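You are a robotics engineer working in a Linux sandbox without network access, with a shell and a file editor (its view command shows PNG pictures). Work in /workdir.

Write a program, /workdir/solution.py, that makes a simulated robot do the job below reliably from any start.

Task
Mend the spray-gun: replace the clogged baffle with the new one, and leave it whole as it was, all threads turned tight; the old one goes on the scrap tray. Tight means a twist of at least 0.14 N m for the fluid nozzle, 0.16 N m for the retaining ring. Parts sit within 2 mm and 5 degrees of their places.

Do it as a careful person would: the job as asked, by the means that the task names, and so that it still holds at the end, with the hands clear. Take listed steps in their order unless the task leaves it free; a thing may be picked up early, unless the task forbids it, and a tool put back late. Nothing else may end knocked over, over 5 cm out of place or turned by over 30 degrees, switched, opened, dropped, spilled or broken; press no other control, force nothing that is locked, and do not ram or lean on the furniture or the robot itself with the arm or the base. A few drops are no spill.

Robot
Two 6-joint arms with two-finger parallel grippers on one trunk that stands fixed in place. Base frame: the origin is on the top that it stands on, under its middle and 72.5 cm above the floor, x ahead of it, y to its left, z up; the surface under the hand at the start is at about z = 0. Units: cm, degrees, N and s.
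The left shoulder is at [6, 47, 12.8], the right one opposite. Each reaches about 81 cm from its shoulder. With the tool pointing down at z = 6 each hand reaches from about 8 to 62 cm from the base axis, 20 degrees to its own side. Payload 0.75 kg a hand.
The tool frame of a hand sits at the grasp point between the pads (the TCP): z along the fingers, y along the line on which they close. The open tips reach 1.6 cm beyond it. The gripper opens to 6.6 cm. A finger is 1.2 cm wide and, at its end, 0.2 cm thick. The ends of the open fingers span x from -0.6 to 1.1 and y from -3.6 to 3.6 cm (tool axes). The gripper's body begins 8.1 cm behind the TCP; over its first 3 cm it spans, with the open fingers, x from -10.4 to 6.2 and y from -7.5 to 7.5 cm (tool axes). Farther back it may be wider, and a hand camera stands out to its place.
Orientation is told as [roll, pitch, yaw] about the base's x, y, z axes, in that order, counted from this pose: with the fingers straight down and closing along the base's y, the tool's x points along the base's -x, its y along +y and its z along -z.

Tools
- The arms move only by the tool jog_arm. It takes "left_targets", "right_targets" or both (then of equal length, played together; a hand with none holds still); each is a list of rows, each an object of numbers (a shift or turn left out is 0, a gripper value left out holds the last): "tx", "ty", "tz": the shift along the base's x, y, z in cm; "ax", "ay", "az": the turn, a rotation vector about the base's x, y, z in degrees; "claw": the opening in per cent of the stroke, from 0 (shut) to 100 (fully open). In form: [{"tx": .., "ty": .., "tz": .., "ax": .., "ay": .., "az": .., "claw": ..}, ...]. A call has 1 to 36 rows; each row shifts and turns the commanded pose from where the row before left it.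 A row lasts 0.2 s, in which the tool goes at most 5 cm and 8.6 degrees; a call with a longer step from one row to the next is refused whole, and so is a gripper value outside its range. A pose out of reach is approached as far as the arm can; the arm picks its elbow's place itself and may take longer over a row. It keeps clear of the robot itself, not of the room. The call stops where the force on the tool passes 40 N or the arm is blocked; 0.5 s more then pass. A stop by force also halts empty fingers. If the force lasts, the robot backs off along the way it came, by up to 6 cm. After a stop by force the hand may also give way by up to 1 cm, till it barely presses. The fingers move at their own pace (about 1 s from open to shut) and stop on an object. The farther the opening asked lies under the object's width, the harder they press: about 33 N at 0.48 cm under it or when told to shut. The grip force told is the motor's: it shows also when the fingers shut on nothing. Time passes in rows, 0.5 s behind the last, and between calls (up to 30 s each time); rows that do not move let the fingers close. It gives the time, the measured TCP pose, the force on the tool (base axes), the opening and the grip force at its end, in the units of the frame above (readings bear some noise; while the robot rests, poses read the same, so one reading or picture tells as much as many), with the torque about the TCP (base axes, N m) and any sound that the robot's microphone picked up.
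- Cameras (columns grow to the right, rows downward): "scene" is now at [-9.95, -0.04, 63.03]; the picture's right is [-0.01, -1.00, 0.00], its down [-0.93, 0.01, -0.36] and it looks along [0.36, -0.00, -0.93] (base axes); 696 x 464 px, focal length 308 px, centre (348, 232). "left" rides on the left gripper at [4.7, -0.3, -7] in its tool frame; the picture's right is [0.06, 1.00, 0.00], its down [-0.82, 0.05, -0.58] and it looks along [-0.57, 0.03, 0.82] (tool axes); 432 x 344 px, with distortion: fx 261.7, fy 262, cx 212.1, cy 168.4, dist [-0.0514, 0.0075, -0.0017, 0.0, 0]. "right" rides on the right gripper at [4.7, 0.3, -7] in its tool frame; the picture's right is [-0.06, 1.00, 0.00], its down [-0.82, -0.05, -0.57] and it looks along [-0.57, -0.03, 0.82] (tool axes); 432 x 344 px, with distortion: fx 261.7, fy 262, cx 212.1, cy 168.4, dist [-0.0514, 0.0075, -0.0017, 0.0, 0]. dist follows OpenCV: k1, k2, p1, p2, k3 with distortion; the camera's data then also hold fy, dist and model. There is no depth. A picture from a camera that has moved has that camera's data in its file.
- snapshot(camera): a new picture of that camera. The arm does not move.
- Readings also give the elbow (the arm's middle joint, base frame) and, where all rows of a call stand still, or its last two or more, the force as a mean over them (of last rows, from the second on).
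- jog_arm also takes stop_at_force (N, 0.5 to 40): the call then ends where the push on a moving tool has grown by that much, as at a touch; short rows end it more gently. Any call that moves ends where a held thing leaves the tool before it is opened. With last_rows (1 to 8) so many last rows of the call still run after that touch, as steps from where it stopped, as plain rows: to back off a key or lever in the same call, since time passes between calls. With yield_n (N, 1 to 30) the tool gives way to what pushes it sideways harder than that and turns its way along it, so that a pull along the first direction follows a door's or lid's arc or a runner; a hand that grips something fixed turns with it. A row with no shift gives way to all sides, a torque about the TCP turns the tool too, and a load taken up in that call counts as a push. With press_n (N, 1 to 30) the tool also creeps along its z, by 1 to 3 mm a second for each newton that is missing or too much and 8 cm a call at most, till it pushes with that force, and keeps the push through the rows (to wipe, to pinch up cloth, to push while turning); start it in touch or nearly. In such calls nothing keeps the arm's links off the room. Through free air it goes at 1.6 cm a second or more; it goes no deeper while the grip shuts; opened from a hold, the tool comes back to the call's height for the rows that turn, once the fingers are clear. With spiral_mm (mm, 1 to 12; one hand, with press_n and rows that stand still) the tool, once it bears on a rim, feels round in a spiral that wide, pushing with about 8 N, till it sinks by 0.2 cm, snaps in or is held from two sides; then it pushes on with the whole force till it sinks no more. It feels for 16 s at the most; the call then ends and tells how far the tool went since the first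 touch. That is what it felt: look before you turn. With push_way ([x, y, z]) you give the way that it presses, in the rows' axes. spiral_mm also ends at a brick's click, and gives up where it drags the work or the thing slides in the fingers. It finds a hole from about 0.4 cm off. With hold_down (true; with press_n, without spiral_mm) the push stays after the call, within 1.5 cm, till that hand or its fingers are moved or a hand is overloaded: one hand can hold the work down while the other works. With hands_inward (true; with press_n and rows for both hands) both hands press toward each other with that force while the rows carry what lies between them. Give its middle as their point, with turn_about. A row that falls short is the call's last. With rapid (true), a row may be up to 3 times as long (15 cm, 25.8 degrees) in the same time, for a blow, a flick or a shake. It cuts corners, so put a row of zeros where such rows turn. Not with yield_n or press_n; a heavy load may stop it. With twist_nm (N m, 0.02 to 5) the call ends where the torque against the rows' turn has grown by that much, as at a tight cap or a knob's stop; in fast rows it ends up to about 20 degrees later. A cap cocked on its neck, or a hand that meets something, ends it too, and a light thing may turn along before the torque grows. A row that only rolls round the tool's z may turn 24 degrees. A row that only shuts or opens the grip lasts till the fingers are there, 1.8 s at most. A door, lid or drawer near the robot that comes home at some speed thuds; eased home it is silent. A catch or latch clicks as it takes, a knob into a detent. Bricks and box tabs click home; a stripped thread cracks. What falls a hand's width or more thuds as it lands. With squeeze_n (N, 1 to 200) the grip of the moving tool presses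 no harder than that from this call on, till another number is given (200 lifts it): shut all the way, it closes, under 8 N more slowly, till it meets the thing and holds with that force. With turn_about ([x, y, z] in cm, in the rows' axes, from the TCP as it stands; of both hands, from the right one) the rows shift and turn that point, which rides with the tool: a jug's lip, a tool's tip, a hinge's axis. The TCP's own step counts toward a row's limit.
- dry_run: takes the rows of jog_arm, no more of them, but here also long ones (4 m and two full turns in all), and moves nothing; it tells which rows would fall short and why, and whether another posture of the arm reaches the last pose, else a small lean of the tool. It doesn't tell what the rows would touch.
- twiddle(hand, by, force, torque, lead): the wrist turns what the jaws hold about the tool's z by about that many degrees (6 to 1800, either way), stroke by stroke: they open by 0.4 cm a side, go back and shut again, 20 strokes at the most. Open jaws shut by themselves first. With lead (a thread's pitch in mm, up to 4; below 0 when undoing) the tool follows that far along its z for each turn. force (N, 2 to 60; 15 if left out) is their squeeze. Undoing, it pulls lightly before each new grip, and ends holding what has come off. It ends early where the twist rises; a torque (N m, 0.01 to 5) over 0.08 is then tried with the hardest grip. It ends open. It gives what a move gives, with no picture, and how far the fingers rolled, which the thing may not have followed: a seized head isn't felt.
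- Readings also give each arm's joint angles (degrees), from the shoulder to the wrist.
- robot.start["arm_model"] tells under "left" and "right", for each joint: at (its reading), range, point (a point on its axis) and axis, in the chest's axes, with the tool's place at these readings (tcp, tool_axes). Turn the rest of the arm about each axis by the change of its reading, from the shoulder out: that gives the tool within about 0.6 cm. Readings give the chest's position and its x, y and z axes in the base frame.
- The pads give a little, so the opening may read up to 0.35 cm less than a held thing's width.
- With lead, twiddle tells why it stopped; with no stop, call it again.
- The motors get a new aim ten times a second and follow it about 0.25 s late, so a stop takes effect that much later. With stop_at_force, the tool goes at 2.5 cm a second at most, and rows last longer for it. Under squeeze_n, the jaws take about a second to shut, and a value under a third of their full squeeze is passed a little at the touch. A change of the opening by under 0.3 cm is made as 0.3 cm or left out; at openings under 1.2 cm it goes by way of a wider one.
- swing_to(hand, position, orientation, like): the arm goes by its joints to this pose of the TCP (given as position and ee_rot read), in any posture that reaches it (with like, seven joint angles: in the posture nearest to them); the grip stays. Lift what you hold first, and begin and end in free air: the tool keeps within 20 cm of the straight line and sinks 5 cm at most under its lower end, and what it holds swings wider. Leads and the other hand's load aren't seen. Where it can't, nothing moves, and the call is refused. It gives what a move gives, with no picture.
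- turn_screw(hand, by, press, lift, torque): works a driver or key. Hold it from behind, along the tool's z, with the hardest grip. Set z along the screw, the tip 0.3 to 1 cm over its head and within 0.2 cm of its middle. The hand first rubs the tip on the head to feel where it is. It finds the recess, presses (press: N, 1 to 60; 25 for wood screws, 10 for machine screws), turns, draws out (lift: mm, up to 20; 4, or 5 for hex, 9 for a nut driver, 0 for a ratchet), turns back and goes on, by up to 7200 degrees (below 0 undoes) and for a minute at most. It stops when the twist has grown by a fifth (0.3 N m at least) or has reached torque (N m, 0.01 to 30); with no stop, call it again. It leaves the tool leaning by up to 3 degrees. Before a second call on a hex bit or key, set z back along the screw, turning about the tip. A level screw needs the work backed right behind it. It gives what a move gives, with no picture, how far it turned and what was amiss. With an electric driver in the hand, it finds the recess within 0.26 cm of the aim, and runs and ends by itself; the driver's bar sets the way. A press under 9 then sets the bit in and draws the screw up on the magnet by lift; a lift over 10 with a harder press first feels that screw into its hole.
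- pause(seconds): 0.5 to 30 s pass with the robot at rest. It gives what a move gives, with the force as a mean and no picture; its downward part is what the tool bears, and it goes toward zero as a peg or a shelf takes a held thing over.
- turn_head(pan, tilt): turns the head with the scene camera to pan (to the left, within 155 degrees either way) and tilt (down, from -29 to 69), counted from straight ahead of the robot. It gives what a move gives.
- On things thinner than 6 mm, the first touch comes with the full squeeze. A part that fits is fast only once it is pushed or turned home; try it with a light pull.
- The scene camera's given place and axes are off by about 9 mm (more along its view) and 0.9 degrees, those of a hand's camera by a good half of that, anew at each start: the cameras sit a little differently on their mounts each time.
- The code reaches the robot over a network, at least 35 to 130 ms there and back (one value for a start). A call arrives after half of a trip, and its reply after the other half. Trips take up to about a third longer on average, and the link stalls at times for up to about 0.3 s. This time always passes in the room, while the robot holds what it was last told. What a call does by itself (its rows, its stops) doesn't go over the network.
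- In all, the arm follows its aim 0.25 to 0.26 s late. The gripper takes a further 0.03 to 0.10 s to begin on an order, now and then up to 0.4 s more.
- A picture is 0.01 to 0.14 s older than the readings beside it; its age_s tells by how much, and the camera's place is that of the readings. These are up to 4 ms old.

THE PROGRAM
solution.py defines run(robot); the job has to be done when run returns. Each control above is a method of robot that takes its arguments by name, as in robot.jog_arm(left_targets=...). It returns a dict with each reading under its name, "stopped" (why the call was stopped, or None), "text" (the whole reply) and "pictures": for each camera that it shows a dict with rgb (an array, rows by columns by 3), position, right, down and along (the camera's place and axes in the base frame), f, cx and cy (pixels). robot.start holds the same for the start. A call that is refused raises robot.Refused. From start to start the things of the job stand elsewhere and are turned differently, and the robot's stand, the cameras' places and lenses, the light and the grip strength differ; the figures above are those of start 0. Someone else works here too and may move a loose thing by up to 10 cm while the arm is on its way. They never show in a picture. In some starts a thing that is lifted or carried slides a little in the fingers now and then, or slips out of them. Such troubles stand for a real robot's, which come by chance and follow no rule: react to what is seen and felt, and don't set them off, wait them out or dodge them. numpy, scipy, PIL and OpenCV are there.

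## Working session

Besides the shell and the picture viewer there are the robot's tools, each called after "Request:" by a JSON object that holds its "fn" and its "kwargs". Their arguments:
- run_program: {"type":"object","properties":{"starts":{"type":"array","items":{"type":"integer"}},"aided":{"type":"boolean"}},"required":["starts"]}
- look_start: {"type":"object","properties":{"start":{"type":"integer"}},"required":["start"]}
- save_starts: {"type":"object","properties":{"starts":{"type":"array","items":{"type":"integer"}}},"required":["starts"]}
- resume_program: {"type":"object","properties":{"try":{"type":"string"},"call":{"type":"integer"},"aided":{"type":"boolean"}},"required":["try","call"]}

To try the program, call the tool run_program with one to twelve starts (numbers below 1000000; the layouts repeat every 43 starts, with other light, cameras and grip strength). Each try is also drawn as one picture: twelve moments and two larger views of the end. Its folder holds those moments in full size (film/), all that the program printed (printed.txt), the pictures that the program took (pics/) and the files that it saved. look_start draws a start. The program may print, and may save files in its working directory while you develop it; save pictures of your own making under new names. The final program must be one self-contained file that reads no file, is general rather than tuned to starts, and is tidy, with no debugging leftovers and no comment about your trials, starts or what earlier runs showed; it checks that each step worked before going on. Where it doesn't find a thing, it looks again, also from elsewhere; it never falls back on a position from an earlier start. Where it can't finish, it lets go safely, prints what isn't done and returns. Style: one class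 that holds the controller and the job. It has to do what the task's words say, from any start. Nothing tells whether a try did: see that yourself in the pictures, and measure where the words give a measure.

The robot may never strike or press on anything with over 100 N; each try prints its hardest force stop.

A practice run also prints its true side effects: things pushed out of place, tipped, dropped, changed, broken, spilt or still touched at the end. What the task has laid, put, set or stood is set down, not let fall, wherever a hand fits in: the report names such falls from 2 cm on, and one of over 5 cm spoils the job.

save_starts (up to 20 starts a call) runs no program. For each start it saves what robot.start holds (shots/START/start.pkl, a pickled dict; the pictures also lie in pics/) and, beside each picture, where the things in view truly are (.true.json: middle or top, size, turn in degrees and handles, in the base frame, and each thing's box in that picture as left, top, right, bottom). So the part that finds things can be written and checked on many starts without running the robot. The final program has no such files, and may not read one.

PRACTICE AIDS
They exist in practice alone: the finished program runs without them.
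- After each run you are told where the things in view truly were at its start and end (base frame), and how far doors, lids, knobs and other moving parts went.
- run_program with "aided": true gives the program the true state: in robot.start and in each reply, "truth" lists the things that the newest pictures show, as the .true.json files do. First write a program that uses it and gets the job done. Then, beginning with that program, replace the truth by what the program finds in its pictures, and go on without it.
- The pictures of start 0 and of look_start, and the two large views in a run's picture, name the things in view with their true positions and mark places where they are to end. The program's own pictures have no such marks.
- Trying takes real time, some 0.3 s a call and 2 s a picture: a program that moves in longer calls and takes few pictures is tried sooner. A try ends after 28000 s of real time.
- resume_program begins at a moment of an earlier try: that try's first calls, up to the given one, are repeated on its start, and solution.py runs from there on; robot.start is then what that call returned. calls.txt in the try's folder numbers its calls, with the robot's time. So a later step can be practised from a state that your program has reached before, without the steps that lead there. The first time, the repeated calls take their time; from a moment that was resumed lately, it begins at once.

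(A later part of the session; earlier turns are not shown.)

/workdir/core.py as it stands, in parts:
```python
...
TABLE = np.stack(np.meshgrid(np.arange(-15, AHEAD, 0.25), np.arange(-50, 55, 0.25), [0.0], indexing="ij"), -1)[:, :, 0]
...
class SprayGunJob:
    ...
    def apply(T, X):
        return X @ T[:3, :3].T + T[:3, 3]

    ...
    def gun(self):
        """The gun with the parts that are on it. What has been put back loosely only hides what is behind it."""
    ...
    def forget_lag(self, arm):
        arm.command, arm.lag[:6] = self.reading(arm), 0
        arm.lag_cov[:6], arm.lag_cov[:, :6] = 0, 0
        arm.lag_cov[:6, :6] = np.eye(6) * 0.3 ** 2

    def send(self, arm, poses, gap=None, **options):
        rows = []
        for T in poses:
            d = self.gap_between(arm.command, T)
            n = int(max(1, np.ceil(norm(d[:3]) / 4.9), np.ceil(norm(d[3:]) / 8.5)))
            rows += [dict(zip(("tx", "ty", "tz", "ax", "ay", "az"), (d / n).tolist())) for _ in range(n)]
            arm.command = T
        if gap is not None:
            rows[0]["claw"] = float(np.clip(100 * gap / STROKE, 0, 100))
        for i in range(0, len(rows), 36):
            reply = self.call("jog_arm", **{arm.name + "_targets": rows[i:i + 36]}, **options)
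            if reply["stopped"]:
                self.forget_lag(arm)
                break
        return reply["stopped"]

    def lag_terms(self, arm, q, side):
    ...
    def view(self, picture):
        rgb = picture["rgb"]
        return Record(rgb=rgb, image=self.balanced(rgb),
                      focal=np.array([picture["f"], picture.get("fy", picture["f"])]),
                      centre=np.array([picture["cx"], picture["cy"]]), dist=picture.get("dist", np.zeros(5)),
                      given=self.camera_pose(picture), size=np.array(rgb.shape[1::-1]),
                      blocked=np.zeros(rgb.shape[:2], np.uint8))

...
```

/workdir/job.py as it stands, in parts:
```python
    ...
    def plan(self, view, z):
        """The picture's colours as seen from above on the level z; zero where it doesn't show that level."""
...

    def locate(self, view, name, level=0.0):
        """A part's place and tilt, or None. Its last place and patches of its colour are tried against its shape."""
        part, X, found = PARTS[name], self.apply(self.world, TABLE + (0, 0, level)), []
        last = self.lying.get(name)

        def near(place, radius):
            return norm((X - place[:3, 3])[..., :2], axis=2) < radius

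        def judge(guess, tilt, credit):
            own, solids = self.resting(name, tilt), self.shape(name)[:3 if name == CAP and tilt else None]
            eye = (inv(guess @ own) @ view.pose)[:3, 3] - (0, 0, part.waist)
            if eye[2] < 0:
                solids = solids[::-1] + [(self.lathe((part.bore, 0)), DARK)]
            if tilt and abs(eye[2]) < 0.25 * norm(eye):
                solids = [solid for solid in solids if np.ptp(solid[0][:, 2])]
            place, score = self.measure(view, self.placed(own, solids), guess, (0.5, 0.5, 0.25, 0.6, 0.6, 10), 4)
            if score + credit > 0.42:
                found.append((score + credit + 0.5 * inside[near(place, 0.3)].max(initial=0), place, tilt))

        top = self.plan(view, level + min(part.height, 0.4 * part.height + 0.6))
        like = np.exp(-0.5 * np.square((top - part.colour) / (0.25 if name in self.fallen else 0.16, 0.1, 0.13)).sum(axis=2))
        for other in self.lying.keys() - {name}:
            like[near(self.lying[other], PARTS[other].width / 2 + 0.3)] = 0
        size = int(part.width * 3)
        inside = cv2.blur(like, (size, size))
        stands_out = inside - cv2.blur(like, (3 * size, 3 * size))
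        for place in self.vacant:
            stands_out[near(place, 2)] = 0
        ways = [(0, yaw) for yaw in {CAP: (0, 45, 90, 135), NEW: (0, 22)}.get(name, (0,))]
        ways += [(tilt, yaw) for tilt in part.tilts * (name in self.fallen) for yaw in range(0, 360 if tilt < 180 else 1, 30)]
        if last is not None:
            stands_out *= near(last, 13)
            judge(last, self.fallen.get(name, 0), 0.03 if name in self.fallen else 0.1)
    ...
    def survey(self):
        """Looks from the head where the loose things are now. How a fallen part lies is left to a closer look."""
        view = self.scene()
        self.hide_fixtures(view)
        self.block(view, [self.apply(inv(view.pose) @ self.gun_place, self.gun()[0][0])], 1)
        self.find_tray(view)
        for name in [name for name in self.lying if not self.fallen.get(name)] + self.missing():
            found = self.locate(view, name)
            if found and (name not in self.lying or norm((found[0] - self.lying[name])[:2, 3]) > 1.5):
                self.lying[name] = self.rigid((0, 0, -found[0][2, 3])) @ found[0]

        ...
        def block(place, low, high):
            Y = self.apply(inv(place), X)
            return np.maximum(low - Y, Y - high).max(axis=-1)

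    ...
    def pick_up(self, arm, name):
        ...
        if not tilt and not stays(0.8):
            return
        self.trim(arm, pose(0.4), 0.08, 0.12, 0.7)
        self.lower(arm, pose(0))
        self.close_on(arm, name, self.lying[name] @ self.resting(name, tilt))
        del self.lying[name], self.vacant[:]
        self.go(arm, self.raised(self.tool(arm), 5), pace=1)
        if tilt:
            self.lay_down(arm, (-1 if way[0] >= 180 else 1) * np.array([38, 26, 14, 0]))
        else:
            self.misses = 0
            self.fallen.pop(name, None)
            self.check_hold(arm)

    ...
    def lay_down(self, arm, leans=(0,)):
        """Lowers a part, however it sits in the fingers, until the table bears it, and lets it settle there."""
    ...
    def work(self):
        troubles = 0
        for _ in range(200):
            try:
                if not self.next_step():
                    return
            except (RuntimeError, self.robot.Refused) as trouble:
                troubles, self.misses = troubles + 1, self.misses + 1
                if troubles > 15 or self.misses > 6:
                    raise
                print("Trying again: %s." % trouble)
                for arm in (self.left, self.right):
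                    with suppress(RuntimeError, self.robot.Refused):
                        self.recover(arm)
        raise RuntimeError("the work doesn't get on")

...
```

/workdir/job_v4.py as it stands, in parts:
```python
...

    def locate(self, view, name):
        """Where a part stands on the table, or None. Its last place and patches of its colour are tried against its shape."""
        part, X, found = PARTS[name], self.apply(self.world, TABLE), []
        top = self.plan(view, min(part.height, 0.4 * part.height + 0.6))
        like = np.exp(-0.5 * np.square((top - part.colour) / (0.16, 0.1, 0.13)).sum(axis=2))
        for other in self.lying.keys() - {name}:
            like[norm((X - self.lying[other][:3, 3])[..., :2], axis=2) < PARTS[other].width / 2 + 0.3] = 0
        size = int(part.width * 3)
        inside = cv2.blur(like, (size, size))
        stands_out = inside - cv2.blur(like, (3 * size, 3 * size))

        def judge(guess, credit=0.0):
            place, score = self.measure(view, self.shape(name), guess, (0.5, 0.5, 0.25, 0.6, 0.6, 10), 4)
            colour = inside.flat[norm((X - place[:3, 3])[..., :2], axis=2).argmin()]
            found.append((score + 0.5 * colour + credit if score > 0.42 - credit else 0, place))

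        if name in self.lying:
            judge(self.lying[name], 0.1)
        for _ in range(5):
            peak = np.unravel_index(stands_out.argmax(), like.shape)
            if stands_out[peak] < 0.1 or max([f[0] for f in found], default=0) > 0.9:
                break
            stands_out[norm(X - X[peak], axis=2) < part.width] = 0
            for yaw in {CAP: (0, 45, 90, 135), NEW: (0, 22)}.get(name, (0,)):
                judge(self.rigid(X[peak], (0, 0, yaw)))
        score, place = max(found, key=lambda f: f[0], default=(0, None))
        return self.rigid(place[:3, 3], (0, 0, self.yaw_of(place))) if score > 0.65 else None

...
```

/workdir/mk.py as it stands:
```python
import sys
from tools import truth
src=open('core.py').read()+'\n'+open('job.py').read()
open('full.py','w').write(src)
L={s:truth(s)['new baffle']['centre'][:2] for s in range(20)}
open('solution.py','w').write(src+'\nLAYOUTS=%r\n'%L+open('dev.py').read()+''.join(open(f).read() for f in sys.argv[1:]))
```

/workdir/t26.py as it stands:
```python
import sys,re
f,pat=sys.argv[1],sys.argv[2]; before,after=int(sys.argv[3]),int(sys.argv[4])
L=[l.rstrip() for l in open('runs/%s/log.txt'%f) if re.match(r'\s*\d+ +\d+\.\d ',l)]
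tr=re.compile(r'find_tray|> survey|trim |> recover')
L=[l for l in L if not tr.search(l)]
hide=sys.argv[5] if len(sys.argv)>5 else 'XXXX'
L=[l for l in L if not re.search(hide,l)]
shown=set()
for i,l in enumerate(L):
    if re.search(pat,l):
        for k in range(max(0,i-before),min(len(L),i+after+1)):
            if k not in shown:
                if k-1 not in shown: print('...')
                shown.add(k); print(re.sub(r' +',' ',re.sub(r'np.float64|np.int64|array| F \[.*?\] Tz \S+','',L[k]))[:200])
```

```bash
cd /workdir && python3 t26.py 022_start134 'DROP fluid nozzle \[13' 0 150 'scene |travel|sink_to' | cut -c1-170 | head -120; python3 t26.py 022_start134 'close_on fluid' 0 0 | awk '{print $1,$2,$6,$7,$8,$9,$10,$NF,$(NF-1)}' | tail -30
```

```text
...
 393 616.4 !! DROP fluid nozzle [13.83 1.12 5.13] ['new baffle', 'seal ring'] 0.0 true [13.9 4.2] -1.00 yaw 16.0 tilt 130
 393 616.4 !! ERROR the fingers met something
 395 618.8 let_go -> None p [13.84 1.05 5.15] zax [-0.37 35.16] yaw -90.0 gap 3.6 0.1
 396 620.6 > search fluid nozzle
 401 629.9 > pick_up fluid nozzle
 401 629.9 best_grasp fluid nozzle -> ((-90.0), 0) p [11.23 35.6 30.95] zax [1.73 0.24] yaw 0.1 gap 3.6 0.0
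 403 637.2 locate 72 left fluid nozzle [0.62, 0.62, 0.61] (([13.89, 3.85, -0.05]), 91, 130) true [13.9 4.2] -1.00 yaw 16.0 tilt 130
 404 637.2 > pick_up fluid nozzle
 404 637.2 best_grasp fluid nozzle -> (180, 24) p [14.6 4.37 9.65] zax [-0.69 0.65] yaw -89.7 gap 3.99 0.0
 406 644.0 locate 74 left fluid nozzle [0.51, 0.51, 0.5] (([13.88, 4. , 0.08]), 96, 130) true [13.9 4.2] -1.00 yaw 16.0 tilt 130
 408 648.4 locate 75 left fluid nozzle [0.46, 0.46, 0.44] (([13.86, 4.02, 0.13]), 95, 130) true [13.9 4.2] -1.00 yaw 16.0 tilt 130
 412 656.4 lower [13.85 4.15 2.33] -> False p [13.81 4.18 2.29] zax [ 2.2 -23.07] yaw -84.4 gap 3.99 0.1
 414 658.3 close_on fluid nozzle [13.9 3.6 1.65] -> None p [13.83 4.13 2.28] zax [ 2.41 -23.14] yaw -84.4 gap 1.95 33.2
 415 660.0 > lay_down [-38 -26 -14 0]
 415 660.0 free_spot [-38 -26 -14 0] -> (([14., 2., 0.]), -90, (-38)) p [13.88 4.12 7.23] zax [ 2.5 -22.93] yaw -84.2 gap 1.95 32.7
 429 675.6 lower [14. 1.09 0.53] 0.25 -> True p [14.02 1.1 2.21] zax [ 0.22 35.16] yaw -90.3 gap 1.95 33.0
 431 677.3 let_go -> None p [13.99 1.08 2.21] zax [ 0.09 35.16] yaw -90.1 gap 3.56 0.1
 433 679.2 locate 76 left fluid nozzle [0.81, 0.78, 0.75] (([14.05, 3.39, 0.03]), 87, 130) true [14.1 3.8] -1.00 yaw 15.0 tilt 130
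 434 679.2 > pick_up fluid nozzle
 434 679.2 best_grasp fluid nozzle -> (180, 24) p [14.01 1.08 9.98] zax [ 0.1 35.32] yaw -90.2 gap 3.56 0.0
 436 686.4 locate 78 left fluid nozzle [0.53, 0.53, 0.51] (([14.02, 3.61, 0.14]), 94, 130) true [14.1 3.8] -1.00 yaw 15.0 tilt 130
 438 691.0 locate 79 left fluid nozzle [0.46, 0.44, 0.44] (([14. , 3.48, 0.04]), 92, 130) true [14.1 3.8] -1.00 yaw 15.0 tilt 130
 444 700.0 lower [13.99 3.61 2.25] -> False p [13.99 3.64 2.16] zax [ 0.78 -23.32] yaw -88.2 gap 3.96 0.1
 446 701.9 close_on fluid nozzle [14.01 3.06 1.56] -> None p [13.92 3.6 2.16] zax [ 0.7 -23.42] yaw -88.4 gap 1.95 32.5
 447 703.7 > lay_down [-38 -26 -14 0]
 447 703.7 free_spot [-38 -26 -14 0] -> (([14., 2., 0.]), -90, (-38)) p [13.86 3.66 6.89] zax [ 0.69 -23.21] yaw -88.3 gap 1.95 33.2
 462 719.7 lower [14. 1.09 0.53] 0.25 -> True p [14.01 1.07 2.08] zax [ 0.03 35.16] yaw -90.0 gap 1.95 33.1
 464 721.4 let_go -> None p [14. 1.05 2.07] zax [ 0.07 35.16] yaw -89.9 gap 3.56 0.0
 466 723.4 locate 80 left fluid nozzle [0.8, 0.77, 0.74] (([14.01, 3.2 , 0.02]), 88, 130) true [14. 3.5] -1.00 yaw 16.0 tilt 130
 467 723.4 > pick_up fluid nozzle
 467 723.4 best_grasp fluid nozzle -> (180, 24) p [14. 1.01 9.72] zax [-0.25 35.48] yaw -89.8 gap 3.56 0.0
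 469 729.9 locate 82 left fluid nozzle [0.49, 0.49, 0.48] (([13.95, 3.26, 0.02]), 92, 130) true [14. 3.5] -1.00 yaw 16.0 tilt 130
 471 733.9 locate 83 left fluid nozzle [0.48, 0.47, 0.47] (([13.94, 3.37, 0.16]), 94, 130) true [14. 3.5] -1.00 yaw 16.0 tilt 130
 475 741.4 lower [13.93 3.51 2.36] -> False p [13.86 3.43 2.52] zax [ 1.89 -23.37] yaw -85.5 gap 3.96 0.0
 477 743.2 close_on fluid nozzle [13.97 2.95 1.68] -> None p [13.74 3.33 2.47] zax [ 1.78 -23.29] yaw -85.5 gap 1.95 33.1
 478 744.9 > lay_down [-38 -26 -14 0]
 478 744.9 free_spot [-38 -26 -14 0] -> (([14., 2., 0.]), -90, (-38)) p [13.72 3.31 7.44] zax [ 1.83 -23.08] yaw -85.5 gap 1.95 33.2
 493 761.2 lower [14. 1.09 0.53] 0.25 -> True p [14.01 1.1 2.13] zax [-0.01 35.31] yaw -90.0 gap 1.95 33.0
 495 763.1 let_go -> None p [14.01 1.06 2.16] zax [-0.03 35.31] yaw -89.9 gap 3.56 0.1
 497 765.1 locate 84 left fluid nozzle [0.81, 0.78, 0.75] (([14. , 3.65, -0. ]), 88, 130) true [14. 4.] -1.00 yaw 17.0 tilt 130
 498 765.1 > pick_up fluid nozzle
 498 765.1 best_grasp fluid nozzle -> (180, 24) p [14.02 1. 9.76] zax [-0.04 35.8 ] yaw -89.7 gap 3.56 0.1
 500 772.1 locate 86 left fluid nozzle [0.5, 0.49, 0.48] (([13.81, 3.79, 0.09]), 87, 130) true [14. 4.] -1.00 yaw 17.0 tilt 130
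 502 776.2 locate 87 left fluid nozzle [0.49, 0.48, 0.47] (([13.89, 3.53, -0.15]), 94, 130) true [14. 4.] -1.00 yaw 17.0 tilt 130
 508 785.7 lower [13.88 3.66 2.06] -> False p [13.83 3.77 1.93] zax [ 1.33 -23.05] yaw -86.0 gap 3.96 0.0
 510 787.6 close_on fluid nozzle [13.92 3.11 1.37] -> None p [13.79 3.85 1.93] zax [ 1.07 -22.88] yaw -86.1 gap 1.95 32.7
 511 789.4 > lay_down [-38 -26 -14 0]
 511 789.4 free_spot [-38 -26 -14 0] -> (([14., 2., 0.]), -90, (-38)) p [13.71 4.04 6.87] zax [ 1.09 -22.76] yaw -86.2 gap 1.95 32.9
 527 806.4 lower [14. 1.09 0.53] 0.25 -> True p [14. 1.07 1.95] zax [-0.01 35.39] yaw -90.0 gap 1.95 33.0
 529 808.7 let_go -> None p [14.03 1.01 2.12] zax [-0.04 35.39] yaw -89.9 gap 3.53 0.0
 531 810.7 locate 88 left fluid nozzle [0.83, 0.82, 0.72] (([13.37, 3.08, 0.02]), 67, 130) true [13.5 3.4] -1.00 yaw 37.0 tilt 130
 532 810.7 > pick_up fluid nozzle
 532 810.7 best_grasp fluid nozzle -> (180, 24) p [14.01 0.97 9.68] zax [-0.29 35.71] yaw -89.8 gap 3.53 0.0
 534 817.8 locate 90 left fluid nozzle [0.49, 0.47, 0.43] (([13.28, 3.13, -0.02]), 69, 130) true [13.5 3.4] -1.00 yaw 37.0 tilt 130
 536 822.0 locate 91 left fluid nozzle [0.47, 0.47, 0.47] (([13.4 , 3.23, 0.1 ]), 72, 130) true [13.5 3.4] -1.00 yaw 37.0 tilt 130
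 540 829.4 lower [13.44 3.35 2.3 ] -> False p [13.36 3.31 2.39] zax [ -7.23 -22.07] yaw -107.8 gap 3.93 0.1
 542 831.3 close_on fluid nozzle [13.27 2.82 1.62] -> None p [13.35 3.33 2.33] zax [ -7.18 -21.9 ] yaw -107.8 gap 1.95 32.8
 543 833.0 > lay_down [-38 -26 -14 0]
 543 833.0 free_spot [-38 -26 -14 0] -> (([14., 2., 0.]), -90, (-38)) p [13.2 3.44 7.23] zax [ -7.31 -21.82] yaw -107.8 gap 1.95 33.1
 559 850.1 lower [14. 1.09 0.53] 0.25 -> True p [13.97 1.09 2.13] zax [ 0.17 35.24] yaw -90.0 gap 1.95 33.1
 561 851.8 let_go -> None p [13.99 1.05 2.1 ] zax [ 0.27 35.08] yaw -90.0 gap 3.56 0.1
 563 853.7 locate 92 left fluid nozzle [0.82, 0.78, 0.77] (([13.97, 3.38, 0.02]), 89, 130) true [14. 3.7] -1.00 yaw 57.0 tilt 130
 564 853.7 > pick_up fluid nozzle
 564 853.7 best_grasp fluid nozzle -> (180, 24) p [13.99 1.26 9.76] zax [ 0.2 35.56] yaw -89.8 gap 3.56 0.1
 566 860.8 locate 94 left fluid nozzle [0.52, 0.52, 0.51] (([13.95, 3.47, 0.01]), 93, 130) true [14. 3.7] -1.00 yaw 57.0 tilt 130
 568 865.2 locate 95 left fluid nozzle [0.47, 0.46, 0.44] (([13.92, 3.55, 0.11]), 94, 130) true [14. 3.7] -1.00 yaw 57.0 tilt 130
 573 873.6 lower [13.92 3.68 2.31] -> False p [13.94 3.61 2.42] zax [ 1.91 -23.45] yaw -86.1 gap 3.96 0.0
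 575 875.4 close_on fluid nozzle [13.95 3.13 1.63] -> None p [13.94 3.45 2.5 ] zax [ 2.33 -23.79] yaw -85.9 gap 1.95 33.1
 576 877.2 > lay_down [-38 -26 -14 0]
 576 877.2 free_spot [-38 -26 -14 0] -> (([14., 2., 0.]), -90, (-38)) p [13.89 3.45 7.39] zax [ 2.33 -23.58] yaw -85.8 gap 1.95 33.4
 591 893.3 lower [14. 1.09 0.53] 0.25 -> True p [14. 1. 2.09] zax [ 0.17 35.24] yaw -90.0 gap 1.95 32.7
 593 895.0 let_go -> None p [14.02 0.99 2.08] zax [ 0.14 35.24] yaw -89.8 gap 3.53 0.0
 595 897.0 locate 96 left fluid nozzle [0.82, 0.78, 0.75] (([14.01, 3.54, 0.04]), 89, 130) true [14. 3.9] -1.00 yaw 59.0 tilt 130
 596 897.0 > pick_up fluid nozzle
 596 897.0 best_grasp fluid nozzle -> (180, 24) p [14.1 1. 9.75] zax [ 0.17 35.64] yaw -89.7 gap 3.53 0.1
 598 903.6 locate 98 left fluid nozzle [0.5, 0.5, 0.49] (([13.85, 3.58, -0.05]), 91, 130) true [14. 3.9] -1.00 yaw 59.0 tilt 130
 600 907.6 locate 99 left fluid nozzle [0.47, 0.47, 0.46] (([13.94, 3.72, 0.08]), 95, 130) true [14. 3.9] -1.00 yaw 59.0 tilt 130
 605 915.9 lower [13.93 3.85 2.28] -> False p [14. 3.83 2.35] zax [ 2.06 -23.26] yaw -85.3 gap 3.93 0.1
 607 918.0 close_on fluid nozzle [13.98 3.3 1.6 ] -> None p [13.93 3.75 2.38] zax [ 1.98 -23.45] yaw -85.3 gap 1.95 32.8
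 608 919.7 > lay_down [-38 -26 -14 0]
 608 919.7 free_spot [-38 -26 -14 0] -> (([14., 2., 0.]), -90, (-38)) p [13.93 3.8 7.32] zax [ 1.98 -23.34] yaw -85.2 gap 1.95 32.8
 623 936.1 lower [14. 1.09 0.53] 0.25 -> True p [13.95 1.03 2.14] zax [ 0.13 35.24] yaw -90.0 gap 1.95 32.8
 625 937.8 let_go -> None p [13.95 1.02 2.15] zax [ 0.03 35.24] yaw -90.0 gap 3.56 0.0
 627 939.7 locate 100 left fluid nozzle [0.83, 0.8, 0.77] (([13.94, 3.4 , 0.01]), 89, 130) true [14. 3.8] -1.00 yaw 58.0 tilt 130
 628 939.7 > pick_up fluid nozzle
 628 939.7 best_grasp fluid nozzle -> (180, 24) p [13.92 1.02 9.71] zax [-0.23 35.63] yaw -89.9 gap 3.56 0.1
 630 946.5 locate 102 left fluid nozzle [0.49, 0.48, 0.48] (([13.78, 3.5 , 0.06]), 88, 130) true [14. 3.8] -1.00 yaw 58.0 tilt 130
 632 950.8 locate 103 left fluid nozzle [0.47, 0.46, 0.46] (([13.9 , 3.6 , 0.13]), 94, 130) true [14. 3.8] -1.00 yaw 58.0 tilt 130
 637 959.6 lower [13.89 3.73 2.34] -> False p [13.85 3.74 2.35] zax [ 1.43 -23.22] yaw -86.2 gap 3.96 0.1
 639 961.7 close_on fluid nozzle [13.93 3.18 1.65] -> None p [13.8 3.7 2.37] zax [ 1.43 -23.22] yaw -86.2 gap 1.95 33.1
 640 963.4 > lay_down [-38 -26 -14 0]
 640 963.4 free_spot [-38 -26 -14 0] -> (([14., 2., 0.]), -90, (-38)) p [13.71 3.77 7.43] zax [ 1.48 -23.01] yaw -86.1 gap 1.95 33.1
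 654 979.0 lower [14. 1.09 0.53] 0.25 -> True p [14.04 1.03 2.2 ] zax [ 0.15 35.16] yaw -90.2 gap 1.95 33.1
 656 980.7 let_go -> None p [14.04 1.02 2.2 ] zax [ 0.09 35.08] yaw -90.1 gap 3.53 0.1
 658 982.6 locate 104 left fluid nozzle [0.77, 0.73, 0.73] (([14.03, 3.39, 0.02]), 88, 130) true [14.1 3.7] -1.00 yaw 58.0 tilt 130
 659 982.6 > pick_up fluid nozzle
 659 982.6 best_grasp fluid nozzle -> (180, 24) p [14.03 1.01 9.9 ] zax [-0.16 35.48] yaw -90.0 gap 3.53 0.1
 661 989.4 locate 106 left fluid nozzle [0.5, 0.49, 0.47] (([13.89, 3.52, 0.07]), 88, 130) true [14.1 3.7] -1.00 yaw 58.0 tilt 130
 663 993.7 locate 107 left fluid nozzle [0.48, 0.48, 0.47] (([13.99, 3.56, 0.12]), 94, 130) true [14.1 3.7] -1.00 yaw 58.0 tilt 130
 668 1002.2 lower [13.98 3.7 2.32] -> False p [13.97 3.68 2.32] zax [ 1.87 -23.19] yaw -85.5 gap 3.93 0.1
 670 1004.1 close_on fluid nozzle [14.02 3.14 1.64] -> None p [13.94 3.71 2.3 ] zax [ 1.89 -23. ] yaw -85.4 gap 1.95 33.0
 671 1005.8 > lay_down [-38 -26 -14 0]
 671 1005.8 free_spot [-38 -26 -14 0] -> (([14., 2., 0.]), -90, (-38)) p [13.87 3.86 7.13] zax [ 1.95 -22.88] yaw -85.3 gap 1.95 33.2
 686 1022.3 lower [14. 1.09 0.53] 0.25 -> True p [14.02 1.06 2.26] zax [ 0.15 35.32] yaw -90.2 gap 1.95 32.7
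 688 1024.2 let_go -> None p [14.03 1.06 2.26] zax [ 0.09 35.32] yaw -90.1 gap 3.53 0.1
 690 1026.2 locate 108 left fluid nozzle [0.84, 0.81, 0.77] (([14.04, 3.28, -0. ]), 89, 130) true [14.1 3.6] -1.00 yaw 58.0 tilt 130
 691 1026.2 > pick_up fluid nozzle
 691 1026.2 best_grasp fluid nozzle -> (180, 24) p [13.94 1.07 9.92] zax [-0.29 35.63] yaw -89.8 gap 3.53 0.1
 693 1033.0 locate 110 left fluid nozzle [0.49, 0.49, 0.46] (([13.89, 3.32, -0.05]), 90, 130) true [14.1 3.6] -1.00 yaw 58.0 tilt 130
 695 1037.2 locate 111 left fluid nozzle [0.48, 0.48, 0.47] (([13.95, 3.1 , -0.19]), 93, 130) true [14.1 3.6] -1.00 yaw 58.0 tilt 130
 699 1045.0 lower [13.94 3.23 2.01] -> False p [14. 3.23 1.9 ] zax [ 1.43 -23.12] yaw -86.8 gap 3.93 0.1
 701 1046.9 close_on fluid nozzle [13.97 2.68 1.33] -> None p [14.07 3.11 1.95] zax [ 1.69 -23.38] yaw -86.6 gap 1.95 33.0
 702 1048.7 > lay_down [-38 -26 -14 0]
 702 1048.7 free_spot [-38 -26 -14 0] -> (([14., 2., 0.]), -90, (-38)) p [14.02 3.16 6.82] zax [ 1.74 -23.17] yaw -86.5 gap 1.95 33.0
 719 1066.9 lower [14. 1.09 0.53] 0.25 -> True p [14.01 1.07 1.63] zax [ 0.2 35.08] yaw -90.1 gap 1.95 33.0
 721 1068.6 let_go -> None p [14.01 1.05 1.63] zax [ 0.17 35. ] yaw -90.0 gap 3.53 0.1
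 723 1070.5 locate 112 left fluid nozzle [0.81, 0.77, 0.76] (([13.96, 3.22, 0.03]), 90, 130) true [14. 3.6] -1.00 yaw 59.0 tilt 130
 724 1070.5 > pick_up fluid nozzle
 724 1070.5 best_grasp fluid nozzle -> (180, 24) p [14.05 1.1 9.28] zax [ 0.31 35.33] yaw -89.9 gap 3.53 0.2
...       ... ...
4040 5879.2 [13.99 3.05 1.62] -> None 32.8 1.95
...       ... ...
4074 5931.7 [13.97 2.75 1.53] -> None 33.2 1.95
...       ... ...
4110 5984.3 [0.14 9.71 1.37] -> None 33.0 1.95
...       ... ...
4146 6038.8 [ 0.24 10.79 1.36] -> 33.3 1.95
...       ... ...
4182 6091.4 [ 0.18 11.02 1.33] -> 33.3 1.95
...       ... ...
4218 6146.5 [ 0.1 10.93 1.37] -> 32.7 1.95
...       ... ...
4254 6203.2 [ 0.14 10.97 1.36] -> 33.4 1.95
...       ... ...
4292 6259.1 [ 0.16 11.13 1.35] -> 32.7 1.95
...       ... ...
4327 6305.1 [ 0.15 10.63 1.18] -> 33.2 1.95
...       ... ...
4363 6359.1 [ 0.24 11.02 1.33] -> 33.0 1.95
...       ... ...
4400 6413.9 [ 0.4 10.72 1.34] -> 32.7 1.95
...       ... ...
4436 6467.8 [ 0.28 10.55 1.35] -> 32.8 1.95
...       ... ...
4472 6520.5 [ 0.17 11.1 1.34] -> 33.7 1.95
...       ... ...
4509 6574.5 [ 0.4 10.8 1.36] -> 32.8 1.95
...       ... ...
4544 6627.9 [ 0.07 10.96 1.36] -> 32.9 1.95
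```

```bash
cd /workdir && python3 t26.py 022_start131 'DROP|ERROR' 2 3 'scene (new|air|seal|ret|flu)' | cut -c1-170 | tail -70; python3 t26.py 022_start133 "can't" 4 6 | cut -c1-170
```

```text
...
 72 134.1 free_spot -> (([ 8., 14., 0.]), -90, 0) p [-0.03 -0.04 21.2 ] zax [-0.03 1.34] yaw 80.1 gap 4.55 32.7
 73 143.8 ! jog_arm {'heard': 'thud'}
 77 149.5 !! DROP retaining ring [ 8.21 13.79 8.64] ['clogged baffle', 'seal ring', 'fluid nozzle', 'air cap'] 0.0 true [-4.5 23.6] -1.10 yaw -148.0 tilt 91
 77 149.5 !! ERROR the arm was stopped: the held thing left the tool
 79 152.0 let_go -> None p [ 8.37 13.62 8.7 ] zax [ 0.7 -0.52] yaw -89.9 gap 6.12 0.0
 79 152.0 > search retaining ring
 80 155.8 travel [13.31 35.1 30. ] -> None p [13.39 34.8 30.27] zax [0.79 0.18] yaw -0.4 gap 6.12 0.1
...
 193 335.2 free_spot -> (([-20., 14., 0.]), -90, 0) p [-0.15 0.22 21.26] zax [-0.19 0.64] yaw -90.0 gap 2.99 33.2
 194 341.1 ! jog_arm {'heard': 'thud'}
 198 346.4 !! DROP seal ring [-17.15 11.9 22.06] ['clogged baffle'] 0.0 true [-10.1 7.4] 0.00 yaw -121.0 tilt 180
 198 346.4 !! ERROR the arm was stopped: the held thing left the tool
 200 348.7 let_go -> None p [-17.04 11.86 22.31] zax [-0.63 -1.68] yaw -90.4 gap 4.52 0.1
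 200 348.7 > search seal ring
 201 352.6 travel [13.31 35.1 30. ] -> None p [13.25 35.07 30.47] zax [ 1.21 -0.46] yaw -0.8 gap 4.52 0.1
...
 220 377.1 hold 37 clogged baffle [0.85, 0.86] in hand [ 0.49 -0.01 2.22] ax [-17.86 -0.24] gap 3.22 est [-0.03 0.12 19.17] yaw -0.3 true [-0.1 -0.1] 19.30 yaw -90.0 tilt
 220 377.1 > scrap
 226 388.0 !! DROP clogged baffle [ -3.66 -11.16 22.06] [] 0.0 true [ -6.7 -12.6] 0.00 yaw -35.0 tilt 180
 226 388.0 !! ERROR the arm was stopped: the held thing left the tool
 228 390.3 let_go -> None p [ -3.62 -11.03 22.7 ] zax [ 6.1 18.9] yaw 70.6 gap 4.75 0.0
 228 390.3 > take_off_baffle
 228 390.3 > calibrate [((0, -15, 26), 80, 5), ((0, -10, 22), 80, 15)]
...
 239 403.1 sink_to [-0. -0.01 14.21] -> None p [-0.05 -0.04 14.12] zax [ 3.04 17.64] yaw 79.8 gap 4.75 0.2
 243 407.3 let_go -> None p [ 0.06 -0.19 14.02] zax [ 2.93 17.27] yaw 79.7 gap 4.84 0.2
 243 407.3 !! ERROR the fingers didn't get the clogged baffle
 245 414.7 travel [ 13.31 -52.9 30. ] -> None p [ 13.38 -52.88 30.73] zax [ 0.77 -0.14] yaw -0.1 gap 4.84 0.1
 246 414.7 locate 44 scene clogged baffle [0.59, 0.21, 0.0] (([ -6.69, -12.63, 0. ]), 0, 0) true [ -6.7 -12.6] 0.00 yaw -35.0 tilt 180
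 246 414.7 > pick_up new baffle
...
 652 980.7 travel [13.31 35.1 30. ] -> None p [13.12 35.05 29.88] zax [ 0.28 -0.07] yaw 0.2 gap 6.17 0.0
 652 980.7 > pick_up clogged baffle
 652 980.7 !! ERROR the clogged baffle can't be reached
 653 980.7 locate 94 scene clogged baffle [] None true [ -6.7 -12.6] 0.00 yaw -35.0 tilt 180
 653 980.7 > pick_up clogged baffle
 653 980.7 > search clogged baffle
 655 982.3 locate 95 scene clogged baffle [] None true [ -6.7 -12.6] 0.00 yaw -35.0 tilt 180
 657 984.1 locate 96 scene clogged baffle [0.49, 0.3, 0.27] (([ -6.69, -13.05, -0.05]), 0, 0) true [ -6.7 -12.6] 0.00 yaw -35.0 tilt 180
 658 986.5 !! ERROR the clogged baffle can't be reached
 659 986.5 locate 97 scene clogged baffle [] None true [ -6.7 -12.6] 0.00 yaw -35.0 tilt 180
 659 986.5 > pick_up clogged baffle
 659 986.5 > search clogged baffle
...
 688 1039.1 locate 110 right clogged baffle [0.64, 0.53, 0.46] (([ -4.61, -11.88, -0.1 ]), -4, 90) true [ -6.7 -12.6] 0.00 yaw -35.0 tilt 180
 689 1045.2 travel [ 13.31 -52.9 30. ] -> None p [ 12.88 -53.01 30.4 ] zax [ 2.07 -0.14] yaw 0.1 gap 4.84 0.1
 689 1045.2 !! ERROR the clogged baffle can't be reached
 690 1045.2 locate 111 scene clogged baffle [] None true [ -6.7 -12.6] 0.00 yaw -35.0 tilt 180
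 690 1045.2 > pick_up clogged baffle
 690 1045.2 > search clogged baffle
...
 726 1118.0 locate 127 right clogged baffle [] None true [ -6.7 -12.6] 0.00 yaw -35.0 tilt 180
 727 1121.7 travel [ 13.31 -52.9 30. ] -> None p [ 13.39 -52.83 30.2 ] zax [0.14 0.01] yaw 0.2 gap 4.84 0.0
 727 1121.7 !! ERROR the clogged baffle wasn't found
 727 1121.7 > give_up the clogged baffle wasn't found
...
 597 884.2 travel [ 6.7 15.35 10.5 ] 6.55 -> None p [ 6.48 15.63 10.02] zax [-0.59 -0.05] yaw -74.4 gap 6.55 0.1
 598 884.2 locate 102 left retaining ring [0.55, 0.51, 0.44] (([3.11, 3.58, 0.26]), -1, 90) true [ 6.5 15.6] 0.00 yaw -42.0 tilt 180
 599 884.2 locate 103 scene clogged baffle [0.78] (([ 0.84, -30.13, 0.05]), -22, 0) true [ 1.1 -29.8] 0.40 yaw -114.0 tilt 0
 599 884.2 > pick_up retaining ring
 599 884.2 !! ERROR the retaining ring can't be reached
 599 884.2 > search retaining ring
 600 893.4 travel [ 2.85 35.11 30. ] -> None p [ 2.95 35.04 30.3 ] zax [0.93 0.32] yaw -0.1 gap 6.55 0.0
 602 894.5 locate 104 scene clogged baffle [0.79] (([ 0.84, -30.12, 0.05]), -22, 0) true [ 1.1 -29.8] 0.40 yaw -114.0 tilt 0
 602 894.5 locate 104 scene retaining ring [0.87, 0.69, 0.63] (([ 6.65, 15.55, 0.14]), 0, 180) true [ 6.5 15.6] 0.00 yaw -42.0 tilt 180
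 604 897.1 locate 105 scene clogged baffle [0.78] (([ 0.83, -30.12, 0.05]), -22, 0) true [ 1.1 -29.8] 0.40 yaw -114.0 tilt 0
 604 897.1 locate 105 scene retaining ring [0.86, 0.7, 0.68] (([ 6.7 , 15.57, 0.09]), -1, 180) true [ 6.5 15.6] 0.00 yaw -42.0 tilt 180
...
 605 902.3 travel [ 6.71 15.33 10.5 ] 6.55 -> None p [ 6.53 15.8 10.19] zax [-0.68 -0.06] yaw -74.5 gap 6.55 0.1
 606 902.3 locate 106 left retaining ring [0.54, 0.53, 0.46] (([3.11, 3.79, 0.46]), -1, 90) true [ 6.5 15.6] 0.00 yaw -42.0 tilt 180
 607 902.3 locate 107 scene clogged baffle [0.78] (([ 0.84, -30.13, 0.05]), -22, 0) true [ 1.1 -29.8] 0.40 yaw -114.0 tilt 0
 607 902.3 > pick_up retaining ring
 607 902.3 !! ERROR the retaining ring can't be reached
 607 902.3 > search retaining ring
 608 911.8 travel [ 2.85 35.11 30. ] -> None p [ 2.87 35.02 30.5 ] zax [0.63 0.24] yaw -0.1 gap 6.55 0.1
 610 912.9 locate 108 scene clogged baffle [0.79] (([ 0.83, -30.12, 0.04]), -22, 0) true [ 1.1 -29.8] 0.40 yaw -114.0 tilt 0
 610 912.9 locate 108 scene retaining ring [0.86, 0.69, 0.66] (([ 6.7 , 15.57, 0.09]), -1, 180) true [ 6.5 15.6] 0.00 yaw -42.0 tilt 180
 612 915.5 locate 109 scene clogged baffle [0.78] (([ 0.84, -30.12, 0.05]), -23, 0) true [ 1.1 -29.8] 0.40 yaw -114.0 tilt 0
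 612 915.5 locate 109 scene retaining ring [0.86, 0.69, 0.66] (([ 6.66, 15.55, 0.14]), 0, 180) true [ 6.5 15.6] 0.00 yaw -42.0 tilt 180
```

```bash
cd /workdir && for r in runs/019* runs/021* runs/022*; do echo "$r: $(grep -a 'fluid nozzle' $r/log.txt | grep -a -E 'locate|DROP' | grep -a -o 'tilt [0-9]*' | uniq -c | tr -s ' ' | tr '\n' ';' | cut -c1-200)"; done; grep -a -h -A1 -E 'close_on fluid nozzle \[ *-?[0-9.]+ +-?[0-9.]+ +[01]\.[0-9]' runs/019*/log.txt runs/021*/log.txt | grep -a -B1 lay_down | cut -c1-150 | head -30
```

```text
runs/019_start100:  1 tilt 130;
runs/019_start103: 
runs/019_start86:  37 tilt 130;
runs/019_start87:  16 tilt 130; 308 tilt 0;
runs/019_start88:  9 tilt 90; 129 tilt 0;
runs/019_start90:  37 tilt 130; 49 tilt 90; 5 tilt 0;
runs/019_start92:  8 tilt 130; 6 tilt 90; 7 tilt 130; 20 tilt 90; 3 tilt 130; 4 tilt 90; 4 tilt 0;
runs/019_start95:  6 tilt 0;
runs/019_start97:  14 tilt 90; 71 tilt 130; 8 tilt 90; 4 tilt 0;
runs/019_start98:  109 tilt 130;
runs/021_start106:  2 tilt 0;
runs/021_start107:  1 tilt 91; 1 tilt 100; 10 tilt 0;
runs/021_start108:  3 tilt 0; 44 tilt 130;
runs/021_start109:  28 tilt 0;
runs/021_start110:  13 tilt 0;
runs/021_start111:  1 tilt 0;
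runs/021_start112:  13 tilt 0;
runs/021_start113:  18 tilt 0;
runs/021_start114:  35 tilt 0;
runs/021_start115:  10 tilt 0;
runs/021_start116:  17 tilt 0;
runs/021_start129:  13 tilt 0;
runs/022_start130:  1 tilt 91; 1 tilt 0; 13 tilt 130; 5 tilt 90; 5 tilt 0;
runs/022_start131:  1 tilt 91; 10 tilt 0;
runs/022_start132:  12 tilt 0;
runs/022_start133:  17 tilt 0; 1 tilt 180;
runs/022_start134:  1 tilt 91; 485 tilt 130;
runs/022_start135:  25 tilt 0;
runs/022_start136:  14 tilt 0;
runs/022_start137:  2 tilt 0; 1 tilt 100; 9 tilt 0;
runs/022_start138:  1 tilt 0; 1 tilt 100; 10 tilt 0;
runs/022_start139:  19 tilt 0;
runs/022_start140:  11 tilt 0;
runs/022_start141:  1 tilt 91; 12 tilt 0;
 305  540.7    close_on fluid nozzle [13.46  7.11  1.25] -> None p [12.9   7.    1.86] zax [21.44  8.95] yaw 22.2 F [0.2, 0.2, -0.6] Tz -0.07 gap 1.94
 306  542.5    > lay_down [-38 -26 -14   0]
--
 339  600.8    close_on fluid nozzle [-9.66 15.27  1.5 ] -> None p [-8.81 16.24  1.73] zax [-24.64 -22.85] yaw 43.3 F [0.2, -0.2, -0.4] Tz 0.1 gap 1.9
 340  602.6    > lay_down [38 26 14  0]
--
 374  660.1    close_on fluid nozzle [0.06 9.76 1.3 ] -> None p [ 0.04 10.06  1.62] zax [  0.67 -23.54] yaw 92.3 F [-0.1, -2.5, 0.2] Tz -0.01 gap 1.96
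 375  662.0    > lay_down [-38 -26 -14   0]
--
 409  722.4    close_on fluid nozzle [-10.29  14.61   1.48] -> None p [-9.35 15.5   1.78] zax [-24.53 -23.2 ] yaw 43.6 F [0.6, 0.2, 0.1] Tz 0.09 gap 1
 410  724.2    > lay_down [38 26 14  0]
--
 448  787.6    close_on fluid nozzle [ 0.78 12.38  1.19] -> None p [ 0.56 12.29  1.86] zax [-21.6   -9.21] yaw -157.6 F [1.3, -0.8, -0.7] Tz 0.02 gap 
 449  789.7    > lay_down [38 26 14  0]
--
 602 1271.2    close_on fluid nozzle [ 1.   10.92  1.24] -> None p [ 0.82 10.9   1.87] zax [-22.15  -6.99] yaw -162.3 F [-0.3, 1.3, -0.8] Tz 0.1 gap 2
 603 1273.1    > lay_down [38 26 14  0]
--
 695 1486.1    close_on fluid nozzle [ 0.07 11.05  1.26] -> None p [-0.05 10.89  1.92] zax [  4.63 -22.55] yaw -78.2 F [2.0, -3.1, -0.8] Tz 0.01 gap 1
 696 1487.9    > lay_down [38 26 14  0]
--
 299  534.5    close_on fluid nozzle [10.38  9.38  1.02] -> None p [10.26  8.65  1.97] zax [-0.1  -0.15] yaw -88.5 F [1.8, -3.5, 0.5] Tz -0.03 gap 1.9
 300  536.3    > lay_down [38 26 14  0]
--
 372  740.6    close_on fluid nozzle [13.46 13.79  1.2 ] -> None p [13.4  13.81  1.77] zax [ -0.98 -12.1 ] yaw 85.1 F [1.5, -2.0, -0.4] Tz 0.02 gap 1.
 373  742.5    > lay_down [-38 -26 -14   0]
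--
 518 1129.7    close_on fluid nozzle [-10.94  11.16   0.96] -> None p [-10.28  11.97   1.77] zax [-8.27 -8.66] yaw 45.4 F [2.0, -1.2, -0.3] Tz 0.0 gap
 519 1131.6    > lay_down [38 26 14  0]
--
```

```bash
cd /workdir && python3 - <<'E'
s=open('job.py').read()
def rep(a,b):
    global s
    assert s.count(a)==1,(s.count(a),a)
    s=s.replace(a,b)
rep('''        self.block(view, [self.apply(inv(view.pose) @ self.gun_place, self.gun()[0][0])], 1)
''','')
rep('''    def locate(self, view, name, level=0.0):''','''    def locate(self, view, name):''')
rep('''self.apply(self.world, TABLE + (0, 0, level)), []''','''self.apply(self.world, TABLE), []''')
rep('''self.plan(view, level + min(''','''self.plan(view, min(''')
rep('''        size = int(part.width * 3)
''','''        like[np.all(np.abs(self.apply(inv(self.gun_place), X) + (0, 4.5, 0)) < (5.3, 9.3, 1), axis=2)] = 0
        size = int(part.width * 3)
''')
rep('''            self.lay_down(arm, (-1 if way[0] >= 180 else 1) * np.array([38, 26, 14, 0]))
''','''            side, righting = -1 if way[0] >= 180 else 1, tilt - 90 if tilt > 100 else tilt
            self.lay_down(arm, side * np.minimum((38, 26, 14, 0), righting + side * way[1]))
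            self.misses += 1
''')
rep('''        for _ in range(200):
            try:''','''        for _ in range(120):
            try:''')
rep('''                if troubles > 15 or self.misses > 6:''','''                if troubles > 15 or self.misses > 8:''')
open('job.py','w').write(s)
s=open('core.py').read()
rep('''            if reply["stopped"]:
                self.forget_lag(arm)
                break
        return reply["stopped"]
''','''            if reply["stopped"] or "out of reach" in reply["text"]:
                self.forget_lag(arm)
                return reply["stopped"] or "it can't get there"
        return None
''')
open('core.py','w').write(s)
E
grep -n "misses" job.py; python3 -c "import dtools"; (python3 t24.py tmp/fall.pkl 0 ring nozzle > tmp/a.txt &  python3 t24.py tmp/fall.pkl 1 ring nozzle > tmp/b.txt; wait); grep -h -E "BAD|^\[" tmp/a.txt tmp/b.txt
```

```text
232:        self.misses += 1
337:                options.append((cost + 4 * max(0, 1.8 - room) + self.misses * self.random.random(), yaw, lean))
451:            self.misses += 1
453:            self.misses = 0
578:        if name == OLD and not self.misses:
592:        self.misses = 0
609:        if not self.find_tray(self.check_hold(arm)) and not self.misses:
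610:            self.misses += 1
614:            self.misses = 0
761:        return inside and (OLD not in self.fallen or self.misses > 2)
806:                troubles, self.misses = troubles + 1, self.misses + 1
807:                if troubles > 15 or self.misses > 8:
[(('fluid nozzle', 0, True), 10), (('fluid nozzle', 90, True), 8), (('fluid nozzle', 130, True), 18), (('retaining ring', 0, True), 1), (('retaining ring', 90, True), 5), (('seal ring', 0, True), 9), (('seal ring', 180, True), 2)] 174.11166405677795
[(('fluid nozzle', 0, True), 9), (('fluid nozzle', 90, True), 7), (('fluid nozzle', 130, True), 16), (('retaining ring', 0, True), 3), (('retaining ring', 90, True), 3), (('seal ring', 0, True), 10), (('seal ring', 180, True), 5)] 159.75041103363037
```

```bash
cd /workdir && python3 mk.py x2.py && cat x2.py && rm -rf runs/015* runs/016*
```

```text
def run(robot):
    J = Dev(robot)
    say('layout', J.layout, J.g)
    try:
        J.run(); print('end', len(J.log), J.fitted, J.loose, J.scrapped())
    except Exception as e:
        say(traceback.format_exc()); print('crashed', len(J.log), repr(e))
    finally: J.save()
```

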